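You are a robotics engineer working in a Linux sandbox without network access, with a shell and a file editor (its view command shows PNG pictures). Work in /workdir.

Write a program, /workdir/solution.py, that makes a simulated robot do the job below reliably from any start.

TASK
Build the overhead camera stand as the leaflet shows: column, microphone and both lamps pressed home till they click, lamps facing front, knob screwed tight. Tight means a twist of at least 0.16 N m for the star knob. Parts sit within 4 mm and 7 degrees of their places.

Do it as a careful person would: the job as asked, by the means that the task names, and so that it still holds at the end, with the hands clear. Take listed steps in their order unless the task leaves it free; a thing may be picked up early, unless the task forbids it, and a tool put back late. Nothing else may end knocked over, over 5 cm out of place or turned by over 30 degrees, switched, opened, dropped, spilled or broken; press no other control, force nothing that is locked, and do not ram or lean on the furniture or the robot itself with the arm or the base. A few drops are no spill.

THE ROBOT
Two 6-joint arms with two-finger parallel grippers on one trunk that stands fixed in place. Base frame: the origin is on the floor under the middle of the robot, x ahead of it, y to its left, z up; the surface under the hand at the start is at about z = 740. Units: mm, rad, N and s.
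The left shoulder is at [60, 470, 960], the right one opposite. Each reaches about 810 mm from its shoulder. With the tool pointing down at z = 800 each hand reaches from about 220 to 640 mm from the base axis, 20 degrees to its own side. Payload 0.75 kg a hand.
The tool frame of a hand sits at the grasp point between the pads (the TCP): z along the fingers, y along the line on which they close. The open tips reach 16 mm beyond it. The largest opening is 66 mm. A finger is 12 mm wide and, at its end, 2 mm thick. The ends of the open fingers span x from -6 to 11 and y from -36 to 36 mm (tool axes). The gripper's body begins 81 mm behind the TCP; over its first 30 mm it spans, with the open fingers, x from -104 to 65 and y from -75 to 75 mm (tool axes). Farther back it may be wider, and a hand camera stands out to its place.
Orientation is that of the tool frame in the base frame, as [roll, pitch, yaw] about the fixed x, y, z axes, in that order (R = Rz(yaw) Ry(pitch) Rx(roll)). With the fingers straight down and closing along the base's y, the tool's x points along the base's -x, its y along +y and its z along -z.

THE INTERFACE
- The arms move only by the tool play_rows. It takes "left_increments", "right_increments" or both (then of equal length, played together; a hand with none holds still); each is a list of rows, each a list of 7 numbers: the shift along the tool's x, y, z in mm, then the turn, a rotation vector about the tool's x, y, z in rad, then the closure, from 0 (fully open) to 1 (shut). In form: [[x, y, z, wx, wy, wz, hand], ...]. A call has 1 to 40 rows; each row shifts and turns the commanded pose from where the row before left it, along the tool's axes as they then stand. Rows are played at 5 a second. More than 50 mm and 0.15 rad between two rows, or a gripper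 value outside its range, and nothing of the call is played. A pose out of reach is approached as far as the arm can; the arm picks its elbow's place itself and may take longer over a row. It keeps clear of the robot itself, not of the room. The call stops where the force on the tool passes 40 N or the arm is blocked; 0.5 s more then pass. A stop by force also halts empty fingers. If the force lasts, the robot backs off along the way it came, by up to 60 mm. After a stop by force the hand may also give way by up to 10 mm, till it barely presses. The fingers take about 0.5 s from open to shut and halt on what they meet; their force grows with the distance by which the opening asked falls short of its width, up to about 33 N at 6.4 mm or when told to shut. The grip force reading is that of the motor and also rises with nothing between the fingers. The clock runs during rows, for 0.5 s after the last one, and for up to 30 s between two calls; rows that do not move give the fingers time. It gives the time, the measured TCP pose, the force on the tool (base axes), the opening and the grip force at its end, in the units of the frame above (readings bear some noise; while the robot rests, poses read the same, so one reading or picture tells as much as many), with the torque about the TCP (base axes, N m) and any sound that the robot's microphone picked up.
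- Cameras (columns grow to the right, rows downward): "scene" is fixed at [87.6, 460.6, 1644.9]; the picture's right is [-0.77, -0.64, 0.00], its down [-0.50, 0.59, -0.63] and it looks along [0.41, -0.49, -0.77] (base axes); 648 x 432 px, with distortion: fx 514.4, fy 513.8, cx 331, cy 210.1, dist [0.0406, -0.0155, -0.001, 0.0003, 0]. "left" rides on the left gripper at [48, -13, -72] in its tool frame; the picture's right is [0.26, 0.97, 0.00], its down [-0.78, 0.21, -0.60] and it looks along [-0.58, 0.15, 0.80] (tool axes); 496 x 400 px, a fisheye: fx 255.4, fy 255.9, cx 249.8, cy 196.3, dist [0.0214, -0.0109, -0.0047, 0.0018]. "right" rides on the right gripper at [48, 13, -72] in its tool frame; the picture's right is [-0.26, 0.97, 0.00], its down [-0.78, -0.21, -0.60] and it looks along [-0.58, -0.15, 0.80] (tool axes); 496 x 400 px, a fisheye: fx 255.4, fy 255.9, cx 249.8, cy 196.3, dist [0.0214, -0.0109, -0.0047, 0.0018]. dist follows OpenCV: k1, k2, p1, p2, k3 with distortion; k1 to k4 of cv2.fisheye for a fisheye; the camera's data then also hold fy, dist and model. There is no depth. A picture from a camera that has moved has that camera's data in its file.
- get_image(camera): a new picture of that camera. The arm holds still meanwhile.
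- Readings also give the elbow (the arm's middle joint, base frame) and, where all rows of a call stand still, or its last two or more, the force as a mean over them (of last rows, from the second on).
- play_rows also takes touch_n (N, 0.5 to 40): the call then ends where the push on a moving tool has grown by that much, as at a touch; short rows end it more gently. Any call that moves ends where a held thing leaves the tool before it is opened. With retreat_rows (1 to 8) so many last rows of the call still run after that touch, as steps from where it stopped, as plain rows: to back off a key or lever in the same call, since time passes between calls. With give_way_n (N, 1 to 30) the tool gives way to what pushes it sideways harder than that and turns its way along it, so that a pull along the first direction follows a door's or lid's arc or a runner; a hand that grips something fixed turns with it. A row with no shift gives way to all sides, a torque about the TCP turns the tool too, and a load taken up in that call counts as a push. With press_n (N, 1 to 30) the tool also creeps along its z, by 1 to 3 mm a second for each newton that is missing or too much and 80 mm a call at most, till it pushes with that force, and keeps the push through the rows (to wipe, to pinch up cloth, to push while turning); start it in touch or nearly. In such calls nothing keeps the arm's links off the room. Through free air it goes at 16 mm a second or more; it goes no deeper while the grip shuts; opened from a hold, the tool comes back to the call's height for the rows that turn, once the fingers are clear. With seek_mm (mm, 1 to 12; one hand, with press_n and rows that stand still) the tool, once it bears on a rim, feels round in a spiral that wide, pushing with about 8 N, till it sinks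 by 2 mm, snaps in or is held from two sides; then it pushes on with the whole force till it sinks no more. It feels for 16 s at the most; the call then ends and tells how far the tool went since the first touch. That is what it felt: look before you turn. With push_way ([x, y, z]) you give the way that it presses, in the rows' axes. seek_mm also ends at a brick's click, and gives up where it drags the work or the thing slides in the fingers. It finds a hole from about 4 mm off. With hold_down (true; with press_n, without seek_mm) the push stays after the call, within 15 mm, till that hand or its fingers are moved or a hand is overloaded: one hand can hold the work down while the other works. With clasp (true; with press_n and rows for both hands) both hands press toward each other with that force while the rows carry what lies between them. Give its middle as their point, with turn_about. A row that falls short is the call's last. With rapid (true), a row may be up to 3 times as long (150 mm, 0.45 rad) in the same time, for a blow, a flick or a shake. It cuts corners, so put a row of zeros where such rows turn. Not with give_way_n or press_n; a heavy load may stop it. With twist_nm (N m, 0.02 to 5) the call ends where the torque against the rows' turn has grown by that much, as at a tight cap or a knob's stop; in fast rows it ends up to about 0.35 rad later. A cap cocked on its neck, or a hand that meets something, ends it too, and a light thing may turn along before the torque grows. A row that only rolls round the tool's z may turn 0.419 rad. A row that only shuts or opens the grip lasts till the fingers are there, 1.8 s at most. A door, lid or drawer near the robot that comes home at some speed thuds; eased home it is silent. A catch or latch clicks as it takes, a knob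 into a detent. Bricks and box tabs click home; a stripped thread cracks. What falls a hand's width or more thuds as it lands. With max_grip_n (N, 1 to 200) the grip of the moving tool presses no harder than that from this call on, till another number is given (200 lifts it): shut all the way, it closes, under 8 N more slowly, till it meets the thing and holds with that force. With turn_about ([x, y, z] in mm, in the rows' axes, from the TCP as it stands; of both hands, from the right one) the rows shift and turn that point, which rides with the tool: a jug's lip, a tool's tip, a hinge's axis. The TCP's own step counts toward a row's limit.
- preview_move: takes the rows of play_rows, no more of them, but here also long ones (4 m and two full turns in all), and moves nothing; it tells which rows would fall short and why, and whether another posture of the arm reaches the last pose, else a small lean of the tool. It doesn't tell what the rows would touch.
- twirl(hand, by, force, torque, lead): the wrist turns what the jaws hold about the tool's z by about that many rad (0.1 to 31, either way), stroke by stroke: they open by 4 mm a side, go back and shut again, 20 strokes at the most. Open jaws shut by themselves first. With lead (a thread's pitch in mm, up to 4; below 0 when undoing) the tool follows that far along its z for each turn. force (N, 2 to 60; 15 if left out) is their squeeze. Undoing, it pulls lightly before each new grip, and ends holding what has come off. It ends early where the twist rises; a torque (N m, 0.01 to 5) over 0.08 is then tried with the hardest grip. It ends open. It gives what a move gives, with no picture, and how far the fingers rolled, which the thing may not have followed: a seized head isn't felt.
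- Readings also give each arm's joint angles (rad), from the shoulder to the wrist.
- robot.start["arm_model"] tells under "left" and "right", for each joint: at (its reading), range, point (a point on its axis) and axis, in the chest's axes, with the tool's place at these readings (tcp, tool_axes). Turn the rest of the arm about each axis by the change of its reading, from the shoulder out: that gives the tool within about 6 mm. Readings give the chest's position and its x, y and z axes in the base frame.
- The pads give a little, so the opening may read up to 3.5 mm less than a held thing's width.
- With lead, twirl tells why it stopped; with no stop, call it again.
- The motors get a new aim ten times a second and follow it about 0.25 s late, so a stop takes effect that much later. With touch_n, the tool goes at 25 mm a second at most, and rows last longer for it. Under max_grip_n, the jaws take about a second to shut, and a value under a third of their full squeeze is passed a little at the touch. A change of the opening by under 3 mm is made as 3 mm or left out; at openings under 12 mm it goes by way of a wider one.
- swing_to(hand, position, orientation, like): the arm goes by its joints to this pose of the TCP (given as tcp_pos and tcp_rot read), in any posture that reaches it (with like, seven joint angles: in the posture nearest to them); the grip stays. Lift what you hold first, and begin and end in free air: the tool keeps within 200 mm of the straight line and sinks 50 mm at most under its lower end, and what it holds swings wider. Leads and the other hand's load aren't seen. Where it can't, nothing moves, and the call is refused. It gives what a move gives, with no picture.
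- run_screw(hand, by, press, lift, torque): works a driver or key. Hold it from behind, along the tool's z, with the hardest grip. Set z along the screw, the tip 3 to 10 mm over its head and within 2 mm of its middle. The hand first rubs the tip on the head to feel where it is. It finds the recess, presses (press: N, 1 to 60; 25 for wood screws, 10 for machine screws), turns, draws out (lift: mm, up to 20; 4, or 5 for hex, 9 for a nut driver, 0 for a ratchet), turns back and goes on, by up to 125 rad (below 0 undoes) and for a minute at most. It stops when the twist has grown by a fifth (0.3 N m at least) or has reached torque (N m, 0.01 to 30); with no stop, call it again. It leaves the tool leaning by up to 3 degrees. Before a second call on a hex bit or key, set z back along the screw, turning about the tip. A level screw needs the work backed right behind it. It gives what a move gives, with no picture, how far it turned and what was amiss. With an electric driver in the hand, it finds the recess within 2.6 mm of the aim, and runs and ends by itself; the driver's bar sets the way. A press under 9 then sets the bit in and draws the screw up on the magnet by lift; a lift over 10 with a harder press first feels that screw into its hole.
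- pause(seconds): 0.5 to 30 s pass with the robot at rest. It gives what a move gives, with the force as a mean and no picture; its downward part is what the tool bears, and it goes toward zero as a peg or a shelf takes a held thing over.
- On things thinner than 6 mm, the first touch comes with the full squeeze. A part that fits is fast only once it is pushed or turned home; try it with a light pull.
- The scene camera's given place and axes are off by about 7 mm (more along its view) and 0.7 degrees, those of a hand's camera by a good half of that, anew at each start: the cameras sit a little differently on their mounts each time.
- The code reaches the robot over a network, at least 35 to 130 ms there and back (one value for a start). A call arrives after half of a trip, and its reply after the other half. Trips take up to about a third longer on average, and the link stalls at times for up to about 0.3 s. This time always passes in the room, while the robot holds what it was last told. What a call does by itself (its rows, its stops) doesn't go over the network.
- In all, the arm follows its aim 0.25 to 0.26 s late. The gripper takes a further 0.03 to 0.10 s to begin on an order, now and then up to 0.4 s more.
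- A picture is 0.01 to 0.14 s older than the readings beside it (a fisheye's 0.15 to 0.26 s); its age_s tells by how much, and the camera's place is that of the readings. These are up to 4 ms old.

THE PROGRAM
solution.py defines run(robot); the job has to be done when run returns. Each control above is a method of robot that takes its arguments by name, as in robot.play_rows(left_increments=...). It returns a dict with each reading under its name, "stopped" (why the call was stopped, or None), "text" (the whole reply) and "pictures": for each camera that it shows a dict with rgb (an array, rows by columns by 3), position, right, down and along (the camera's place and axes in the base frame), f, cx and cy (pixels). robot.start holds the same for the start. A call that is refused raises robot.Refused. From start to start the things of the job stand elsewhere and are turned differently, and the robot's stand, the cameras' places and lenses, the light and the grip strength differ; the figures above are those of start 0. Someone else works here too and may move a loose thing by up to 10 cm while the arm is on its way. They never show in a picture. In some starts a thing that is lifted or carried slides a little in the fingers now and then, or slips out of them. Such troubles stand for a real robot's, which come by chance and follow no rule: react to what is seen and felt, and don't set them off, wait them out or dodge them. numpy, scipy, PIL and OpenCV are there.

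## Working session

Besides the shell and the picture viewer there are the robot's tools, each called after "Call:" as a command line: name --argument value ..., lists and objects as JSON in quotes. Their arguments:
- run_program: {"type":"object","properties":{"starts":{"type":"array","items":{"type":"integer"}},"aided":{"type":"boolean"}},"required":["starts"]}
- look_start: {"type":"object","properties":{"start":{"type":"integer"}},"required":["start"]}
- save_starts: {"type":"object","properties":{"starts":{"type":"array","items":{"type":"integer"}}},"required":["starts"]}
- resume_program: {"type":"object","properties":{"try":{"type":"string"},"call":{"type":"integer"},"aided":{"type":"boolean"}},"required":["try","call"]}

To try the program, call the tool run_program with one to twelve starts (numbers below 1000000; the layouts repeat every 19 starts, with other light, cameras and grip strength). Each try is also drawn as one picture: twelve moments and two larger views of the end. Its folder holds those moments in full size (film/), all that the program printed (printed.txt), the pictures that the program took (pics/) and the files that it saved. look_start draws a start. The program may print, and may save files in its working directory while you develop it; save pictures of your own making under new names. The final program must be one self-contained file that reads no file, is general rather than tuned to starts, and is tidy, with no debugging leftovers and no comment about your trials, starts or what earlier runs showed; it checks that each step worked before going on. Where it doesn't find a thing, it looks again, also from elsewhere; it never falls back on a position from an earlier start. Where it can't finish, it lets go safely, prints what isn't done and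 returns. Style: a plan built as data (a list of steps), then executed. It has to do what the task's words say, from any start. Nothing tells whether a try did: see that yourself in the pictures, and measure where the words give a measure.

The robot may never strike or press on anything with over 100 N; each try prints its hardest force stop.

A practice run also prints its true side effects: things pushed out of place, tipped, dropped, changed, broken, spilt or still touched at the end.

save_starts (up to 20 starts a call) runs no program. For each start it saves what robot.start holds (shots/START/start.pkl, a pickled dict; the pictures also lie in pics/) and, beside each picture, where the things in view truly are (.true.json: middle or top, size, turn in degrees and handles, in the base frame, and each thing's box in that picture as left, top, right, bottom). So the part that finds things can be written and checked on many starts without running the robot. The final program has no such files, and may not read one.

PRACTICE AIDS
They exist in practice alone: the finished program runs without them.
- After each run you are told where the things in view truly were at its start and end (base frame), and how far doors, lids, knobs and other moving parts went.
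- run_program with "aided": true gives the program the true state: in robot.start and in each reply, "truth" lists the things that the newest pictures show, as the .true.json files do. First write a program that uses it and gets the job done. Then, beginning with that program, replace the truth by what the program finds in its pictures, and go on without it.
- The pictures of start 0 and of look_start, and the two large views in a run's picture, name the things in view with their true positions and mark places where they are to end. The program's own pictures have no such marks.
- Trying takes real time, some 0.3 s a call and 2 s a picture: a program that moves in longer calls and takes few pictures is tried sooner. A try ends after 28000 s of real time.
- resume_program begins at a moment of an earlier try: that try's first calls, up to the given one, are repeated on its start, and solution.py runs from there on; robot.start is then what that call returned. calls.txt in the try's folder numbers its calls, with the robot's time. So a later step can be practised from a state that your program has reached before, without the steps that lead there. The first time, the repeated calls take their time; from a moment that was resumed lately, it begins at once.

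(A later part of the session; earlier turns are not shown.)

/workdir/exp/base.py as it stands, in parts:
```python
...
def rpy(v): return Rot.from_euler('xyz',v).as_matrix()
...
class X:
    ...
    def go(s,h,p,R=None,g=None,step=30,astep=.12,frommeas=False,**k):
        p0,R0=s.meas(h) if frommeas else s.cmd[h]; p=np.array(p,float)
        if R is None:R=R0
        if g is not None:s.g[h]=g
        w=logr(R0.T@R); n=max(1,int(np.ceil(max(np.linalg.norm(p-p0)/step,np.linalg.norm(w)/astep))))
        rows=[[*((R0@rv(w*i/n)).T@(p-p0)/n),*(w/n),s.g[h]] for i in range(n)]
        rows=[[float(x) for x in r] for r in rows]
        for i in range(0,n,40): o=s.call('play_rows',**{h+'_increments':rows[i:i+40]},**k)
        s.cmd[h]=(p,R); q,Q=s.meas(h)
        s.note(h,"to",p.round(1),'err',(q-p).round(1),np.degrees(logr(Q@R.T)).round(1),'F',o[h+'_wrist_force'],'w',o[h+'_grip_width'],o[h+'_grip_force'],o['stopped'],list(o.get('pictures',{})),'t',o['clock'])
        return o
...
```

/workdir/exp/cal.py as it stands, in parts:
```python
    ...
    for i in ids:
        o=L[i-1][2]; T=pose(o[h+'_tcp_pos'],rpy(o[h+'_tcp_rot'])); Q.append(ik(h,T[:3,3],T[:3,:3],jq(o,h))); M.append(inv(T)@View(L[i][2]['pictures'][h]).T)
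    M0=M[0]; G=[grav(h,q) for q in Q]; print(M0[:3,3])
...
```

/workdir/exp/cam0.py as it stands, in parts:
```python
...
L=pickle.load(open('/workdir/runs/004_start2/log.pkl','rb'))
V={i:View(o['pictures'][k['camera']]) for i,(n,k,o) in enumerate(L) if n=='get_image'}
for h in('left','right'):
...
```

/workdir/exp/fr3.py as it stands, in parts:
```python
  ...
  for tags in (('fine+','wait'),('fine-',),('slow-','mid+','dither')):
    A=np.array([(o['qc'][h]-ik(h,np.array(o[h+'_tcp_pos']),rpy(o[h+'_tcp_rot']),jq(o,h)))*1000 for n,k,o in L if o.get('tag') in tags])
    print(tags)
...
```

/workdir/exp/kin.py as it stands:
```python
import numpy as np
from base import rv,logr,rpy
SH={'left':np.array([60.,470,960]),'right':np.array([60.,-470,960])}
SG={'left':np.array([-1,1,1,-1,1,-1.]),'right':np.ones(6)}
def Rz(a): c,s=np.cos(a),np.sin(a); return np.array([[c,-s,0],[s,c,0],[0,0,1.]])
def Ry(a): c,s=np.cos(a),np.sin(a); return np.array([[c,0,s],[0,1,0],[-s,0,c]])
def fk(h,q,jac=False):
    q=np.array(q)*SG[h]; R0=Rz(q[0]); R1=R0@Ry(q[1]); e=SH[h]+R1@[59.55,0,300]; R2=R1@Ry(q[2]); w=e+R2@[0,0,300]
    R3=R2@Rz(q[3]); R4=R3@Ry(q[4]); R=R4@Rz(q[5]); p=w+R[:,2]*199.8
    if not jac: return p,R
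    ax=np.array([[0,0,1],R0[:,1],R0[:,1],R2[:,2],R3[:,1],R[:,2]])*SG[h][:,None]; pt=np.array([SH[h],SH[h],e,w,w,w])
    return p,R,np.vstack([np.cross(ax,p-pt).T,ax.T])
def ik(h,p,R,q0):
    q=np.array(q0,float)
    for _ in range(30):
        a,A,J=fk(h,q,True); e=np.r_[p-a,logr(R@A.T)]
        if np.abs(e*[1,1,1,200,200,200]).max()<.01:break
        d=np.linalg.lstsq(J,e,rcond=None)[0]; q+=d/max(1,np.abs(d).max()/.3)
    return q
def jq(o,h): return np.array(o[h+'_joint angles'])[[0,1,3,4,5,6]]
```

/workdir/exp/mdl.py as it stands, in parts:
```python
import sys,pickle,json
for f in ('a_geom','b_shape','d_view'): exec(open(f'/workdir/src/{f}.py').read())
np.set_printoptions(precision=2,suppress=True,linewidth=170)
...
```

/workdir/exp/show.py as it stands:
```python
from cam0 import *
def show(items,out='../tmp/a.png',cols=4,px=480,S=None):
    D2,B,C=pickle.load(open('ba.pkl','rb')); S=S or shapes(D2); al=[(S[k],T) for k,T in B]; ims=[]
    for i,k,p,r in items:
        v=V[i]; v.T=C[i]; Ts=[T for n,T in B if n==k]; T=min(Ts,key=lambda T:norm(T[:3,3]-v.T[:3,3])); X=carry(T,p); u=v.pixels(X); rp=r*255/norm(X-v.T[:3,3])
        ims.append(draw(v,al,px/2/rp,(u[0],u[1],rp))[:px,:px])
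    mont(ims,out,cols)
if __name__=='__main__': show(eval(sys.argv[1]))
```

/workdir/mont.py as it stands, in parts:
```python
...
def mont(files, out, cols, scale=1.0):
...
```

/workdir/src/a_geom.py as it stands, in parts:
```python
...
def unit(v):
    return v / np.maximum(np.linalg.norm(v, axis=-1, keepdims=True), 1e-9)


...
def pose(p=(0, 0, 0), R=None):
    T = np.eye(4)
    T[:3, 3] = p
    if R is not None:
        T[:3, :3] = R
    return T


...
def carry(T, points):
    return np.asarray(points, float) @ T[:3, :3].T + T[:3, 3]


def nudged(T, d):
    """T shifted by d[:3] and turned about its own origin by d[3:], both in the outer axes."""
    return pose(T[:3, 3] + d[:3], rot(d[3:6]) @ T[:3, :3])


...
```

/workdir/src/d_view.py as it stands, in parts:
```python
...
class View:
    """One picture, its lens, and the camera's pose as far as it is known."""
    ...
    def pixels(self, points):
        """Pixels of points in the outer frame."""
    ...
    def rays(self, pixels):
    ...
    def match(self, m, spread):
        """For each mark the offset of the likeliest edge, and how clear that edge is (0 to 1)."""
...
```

```bash
cd /workdir/exp
cat > fing0.py <<'E'
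from mdl import *
from kin import rpy
sys.path.insert(0,'/workdir'); from mont import mont
FV=[]
for s in (2,5,15):
    L=pickle.load(open(f'/workdir/runs/006_start{s}/log.pkl','rb'))
    for i,(n,k,o) in enumerate(L[:32]):
        if n=='pause': last=o
        if n=='get_image':
            h=k['camera']; v=View(o['pictures'][h]); v.T=inv(pose(last[h+'_tcp_pos'],rpy(last[h+'_tcp_rot'])))@v.T; v.w=last[h+'_grip_width']; v.h=h; v.s=s; FV.append(v)
if __name__=='__main__':
    for v in FV[:14]: print(v.s,v.h,v.w,v.T[:3,3],end='|')
    for v in FV[14::14]+FV[15::14]: print(v.s,v.h,v.w,v.T[:3,3])
    ims=[]
    for v in [FV[1],FV[7],FV[13],FV[8]]:
        im=cv2.resize((255*(v.rgb[...,::-1]/255.)**.55).astype(np.uint8),None,fx=1.8,fy=1.8,interpolation=cv2.INTER_CUBIC)
        for u in range(0,496,50): cv2.putText(im,str(u),(int(u*1.8),12),0,.4,(0,0,255)); cv2.putText(im,str(u),(0,int(u*1.8)),0,.4,(0,0,255))
        for u in range(0,496,50):
            for w in range(0,400,50): cv2.circle(im,(int(u*1.8),int(w*1.8)),1,(0,0,255),-1)
        for z in (0,16):
            for sy in(-1,1): cv2.circle(im,tuple(np.rint(v.pixels([0,sy*v.w/2,z])*1.8).astype(int)),3,(0,255,0),-1)
        ims.append(im)
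    mont(ims,'../tmp/a.png',2)
E
python3 fing0.py
```

```text
2 left 66.0 [ 49.14 -13.24 -72.97]|2 right 66.0 [ 49.31  13.26 -73.14]|2 left 53.0 [ 49.01 -13.21 -73.02]|2 right 53.0 [ 49.29  13.17 -72.73]|2 left 40.0 [ 49.16 -13.34 -72.98]|2 right 40.0 [ 49.07  13.07 -72.73]|2 left 26.0 [ 49.16 -13.44 -72.98]|2 right 26.0 [ 49.09  12.97 -72.83]|2 left 13.0 [ 49.06 -13.31 -72.94]|2 right 13.0 [ 49.37  13.17 -72.68]|2 left 6.0 [ 49.13 -13.43 -72.95]|2 right 6.0 [ 49.31  13.01 -72.81]|2 left 0.0 [ 49.05 -13.44 -73.06]|2 right 0.0 [ 49.38  13.04 -72.77]|5 left 66.0 [ 47.7  -12.13 -73.22]
15 left 65.9 [ 48.85 -13.12 -72.8 ]
5 right 66.0 [ 47.78  13.07 -73.12]
15 right 65.9 [ 49.24  12.65 -72.69]
```

View /workdir/tmp/a.png

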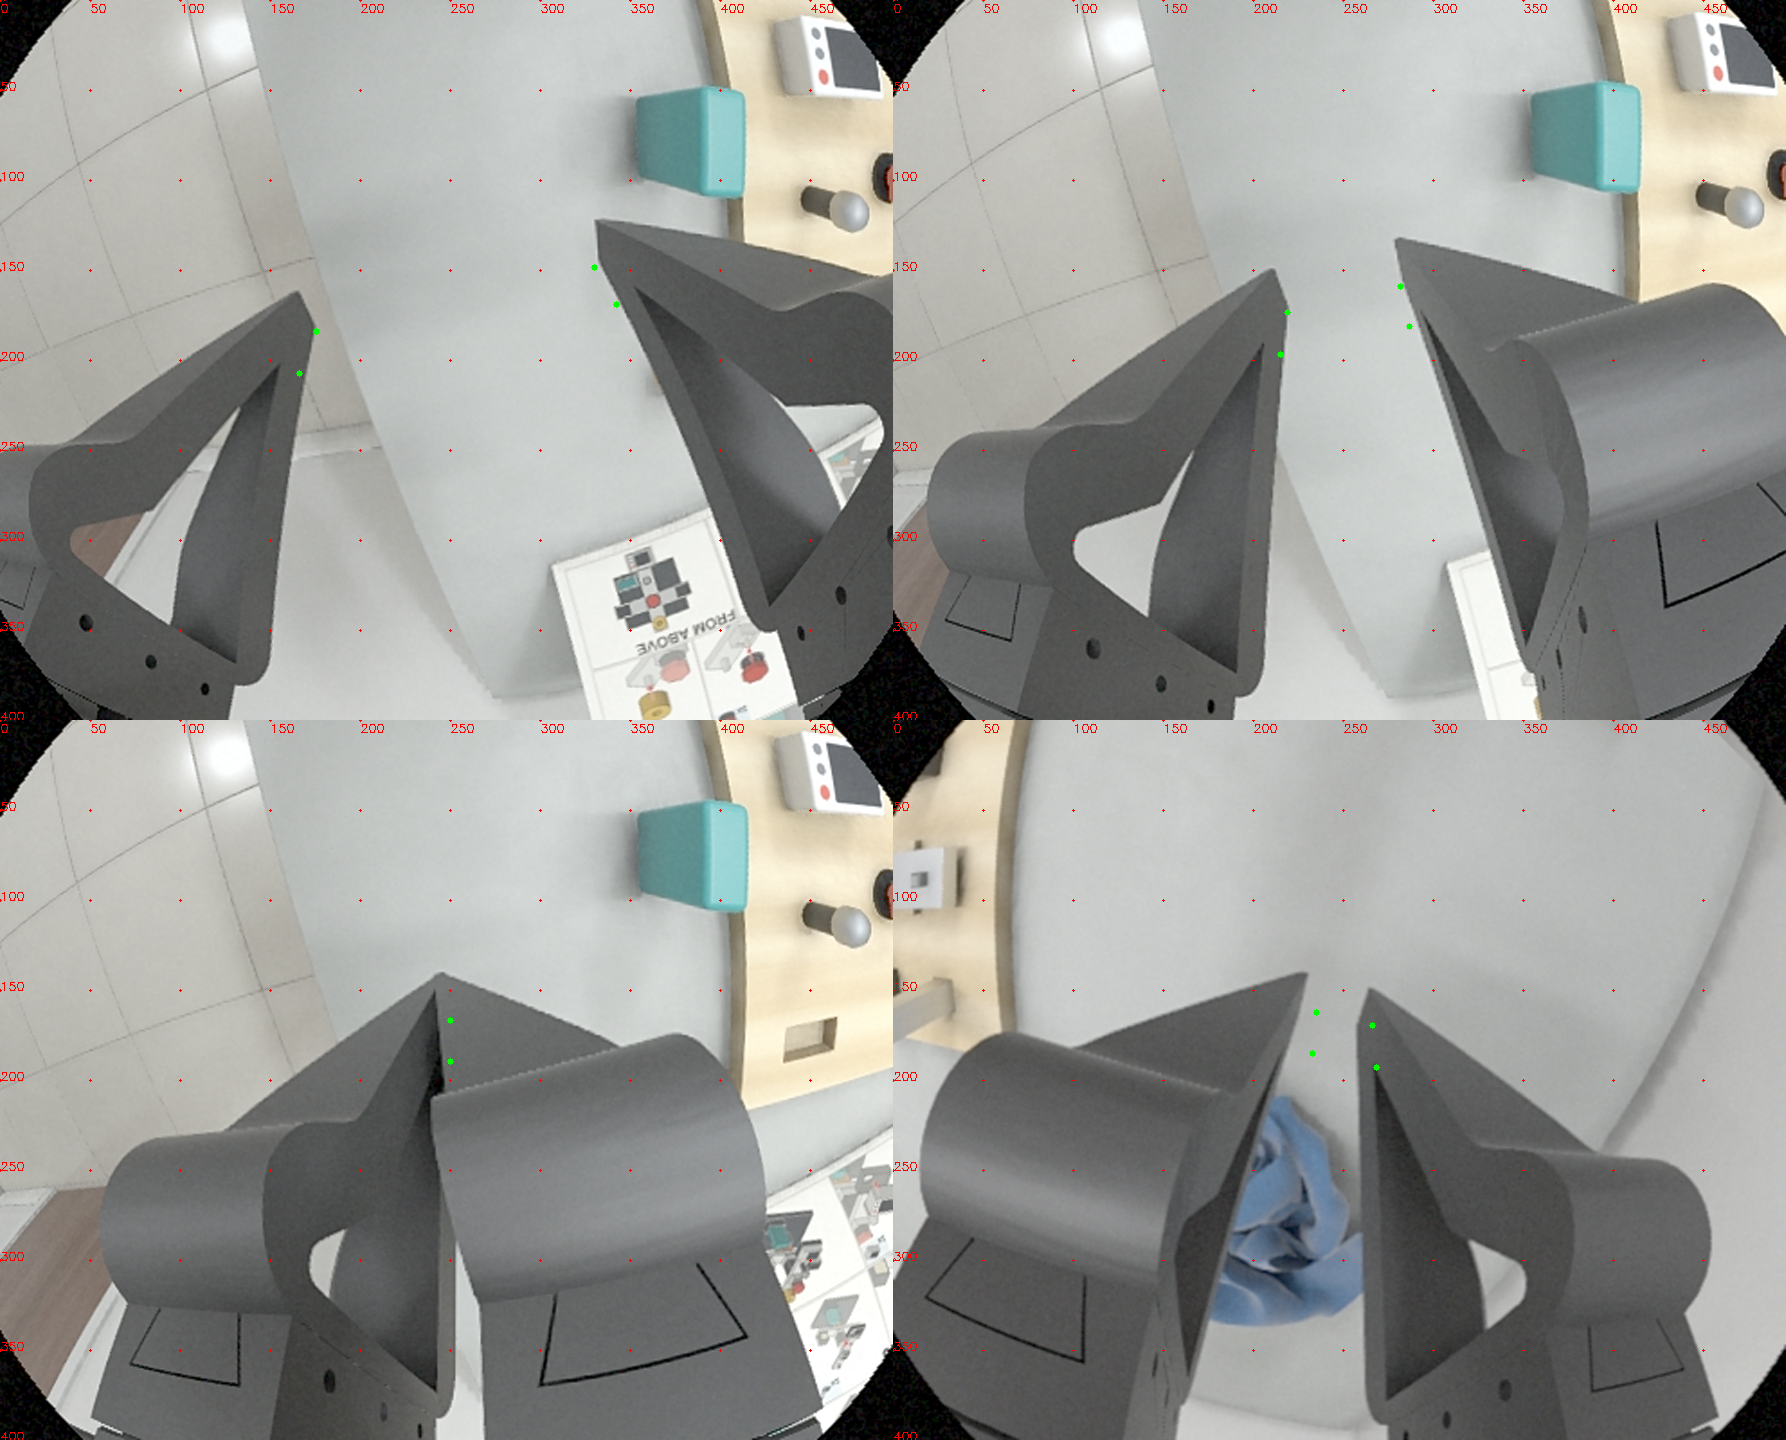

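```bash
cd /workdir/exp; cat > fing1.py <<'E'
from fing0 import *
from scipy.optimize import least_squares
# finger params (x, y beyond the inner face, z)
P0=dict(xa=0,xb=7,yt=2,ya=0,xr=-17,zr=-62,yr=0,xo=24,yo=24,zo=-40,xi=17,yi=0,zi=-24,cx=20,cz=-44,cr=11,cy0=0,cy1=26,xq=-17,yq=25)
def pieces(p,w,s):
    tip=[(p['xa'],p['ya'],16),(p['xb'],p['ya'],16),(p['xb'],p['yt'],16),(p['xa'],p['yt'],16)]
    A=np.array(tip+[(p['xr'],p['yr'],p['zr']),(p['xo'],p['yo'],p['zo']),(p['xi'],p['yi'],p['zi']),(p['xq'],p['yq'],p['zr'])],float)
    a=np.linspace(0,2*np.pi,24,endpoint=False)
    B=np.vstack([np.c_[p['cx']+p['cr']*np.cos(a),0*a+y,p['cz']+p['cr']*np.sin(a)] for y in(p['cy0'],p['cy1'])])
    C=np.vstack([B,[(p['xr'],p['yr'],p['zr']),(p['xq'],p['yq'],p['zr'])]])
    return [(X+[0,w/2,0])*[1,s,1] for X in(A,C)]
def sd(T,X,pts):
    x=carry(inv(T),X); u=x[:,:2]/np.maximum(x[:,2:],2); h=u[cv2.convexHull(u.astype(np.float32),returnPoints=False)[:,0]]
    e=unit(np.roll(h,-1,0)-h); n=np.c_[e[:,1],-e[:,0]]
    return (pts@n.T-(h*n).sum(1)).max(1)
for v in FV:
    g=v.smooth.mean(2); m=(g<85).astype(np.uint8)
    cs=np.vstack([c[:,0] for c in cv2.findContours(m,cv2.RETR_EXTERNAL,cv2.CHAIN_APPROX_NONE)[0]])
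    mm=m.copy(); mm[v.free==0]=0; cs=np.vstack([c[:,0] for c in cv2.findContours(mm,cv2.RETR_EXTERNAL,cv2.CHAIN_APPROX_NONE)[0] if len(c)>250])[::4].astype(float)
    ok=(v.at(cv2.erode(v.free,np.ones((9,9))),cs)>0)&(cs[:,1]<335)&(cs[:,1]>110); cs=cs[ok]
    gb=cv2.GaussianBlur(g,(0,0),1.5); n=unit(np.c_[v.at(cv2.Sobel(gb,-1,1,0),cs),v.at(cv2.Sobel(gb,-1,0,1),cs)])
    r,c=v.match(dict(uv=cs,normal=n,line=np.arange(len(cs))),1.5); cs=(cs+r[:,None]*n)[c>.9]
    x=v.rays(cs)@v.T[:3,:3]; v.pts=x[:,:2]/x[:,2:]; v.k=255*x[:,2]**1.5; v.cs=cs
cams=sorted({(v.s,v.h) for v in FV}); keys=list(P0); T0={c:[v for v in FV if (v.s,v.h)==c][0].T for c in cams}
def camT(x,c): i=len(keys)+6*cams.index(c); return nudged(T0[c],np.r_[x[i:i+3],x[i+3:i+6]/1000])
def res(x):
    p=dict(zip(keys,x)); out=[]
    for v in FV:
        T=camT(x,(v.s,v.h)); out.append(np.min([sd(T,X,v.pts) for s in(-1,1) for X in pieces(p,v.w,s)],0)*v.k)
    m=x[len(keys):].reshape(-1,6)
    pri=np.r_[(m[:,:3]/2.5).ravel(),(m[:,3:]/4).ravel(),(x[:len(keys)]-list(P0.values()))/10,(camT(x,(2,'right'))[0,3]-46)*3,(camT(x,(2,'left'))[0,3]-47.5)*3]
    r=np.concatenate(out); return np.r_[np.sign(r)*np.sqrt(np.log1p((r/SC)**2))*min(SC,1),pri*2]
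x=np.r_[list(P0.values()),np.zeros(36)].astype(float)
for SC in (15,5,1.5,.7): x=least_squares(res,x,max_nfev=14,diff_step=None,x_scale=1).x
p=dict(zip(keys,x)); print({k:round(float(a),1) for k,a in p.items()}); print(cams); print(x[len(keys):].reshape(-1,6))
ims=[]
for v in [FV[i] for i in(1,7,13,8,14,19,28,33)]:
    T=camT(x,(v.s,v.h)); im=(255*(v.rgb[...,::-1]/255.)**.55).astype(np.uint8).copy(); vv,uu=np.indices(im.shape[:2]); r=v.rays(np.c_[uu.ravel(),vv.ravel()])@v.T[:3,:3]
    d=np.min([sd(T,X,r[:,:2]/np.maximum(r[:,2:],.05)) for s in(-1,1) for X in pieces(p,v.w,s)],0)*255*np.maximum(r[:,2],0)**1.5
    im[(np.abs(d)<.5).reshape(im.shape[:2])]=(0,255,0); ims.append(im)
mont(ims,'../tmp/a.png',4)
E
time python3 fing1.py
```

```text
{'xa': -1.8, 'xb': 7.9, 'yt': 0.1, 'ya': 1.6, 'xr': -32.5, 'zr': -68.5, 'yr': 8.5, 'xo': 18.5, 'yo': 24.8, 'zo': -37.0, 'xi': 15.9, 'yi': 4.8, 'zi': -28.8, 'cx': 16.6, 'cz': -49.4, 'cr': 10.0, 'cy0': 7.8, 'cy1': 26.4, 'xq': -12.4, 'yq': 35.4}
[(2, 'left'), (2, 'right'), (5, 'left'), (5, 'right'), (15, 'left'), (15, 'right')]
[[-1.64  3.68  1.6  -2.4   0.29  2.42]
 [-3.53 -1.05  1.39  1.04 -3.76 -5.15]
 [ 5.34 -4.8  -0.7  -2.04 -5.84  1.36]
 [ 3.03  0.23  4.43 -5.81  1.27 -2.56]
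 [ 4.23  2.93 -1.02  1.22  5.75 -3.67]
 [ 5.42 -0.22  1.23  4.06  3.49  1.46]]
real	1m23.205s
user	1m32.734s
sys	0m0.714s
```

View /workdir/tmp/a.png

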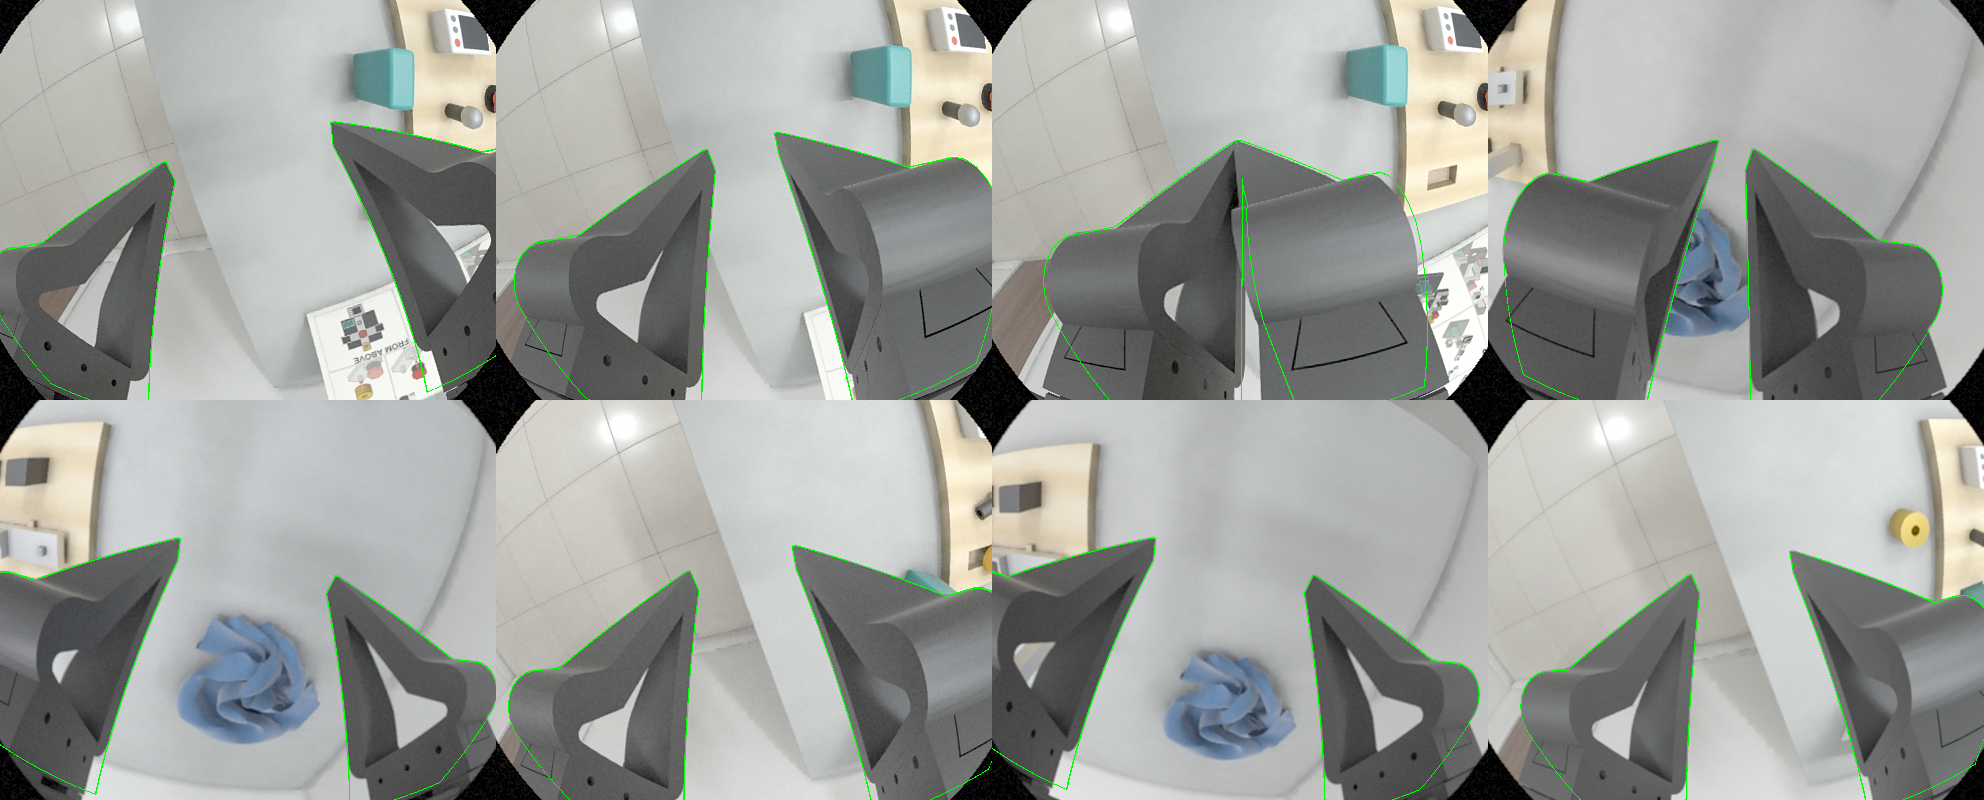

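```bash
cd /workdir; ls; ls src exp runs
```

```text
exp
mont.py
pics
runs
shots
solution.py
src
start0
tmp
exp:
ba.pkl
ba.py
base.py
cal.py
cam0.py
cams.pkl
fing0.py
fing1.py
fr.py
fr2.py
fr3.py
kin.py
kin0.py
mdl.py
show.py
stiff.py

runs:
002_start2
003_start0
004_start2
005_start0
006_start15
006_start2
006_start5
007_start13

src:
a_geom.py
b_shape.py
d_view.py
```

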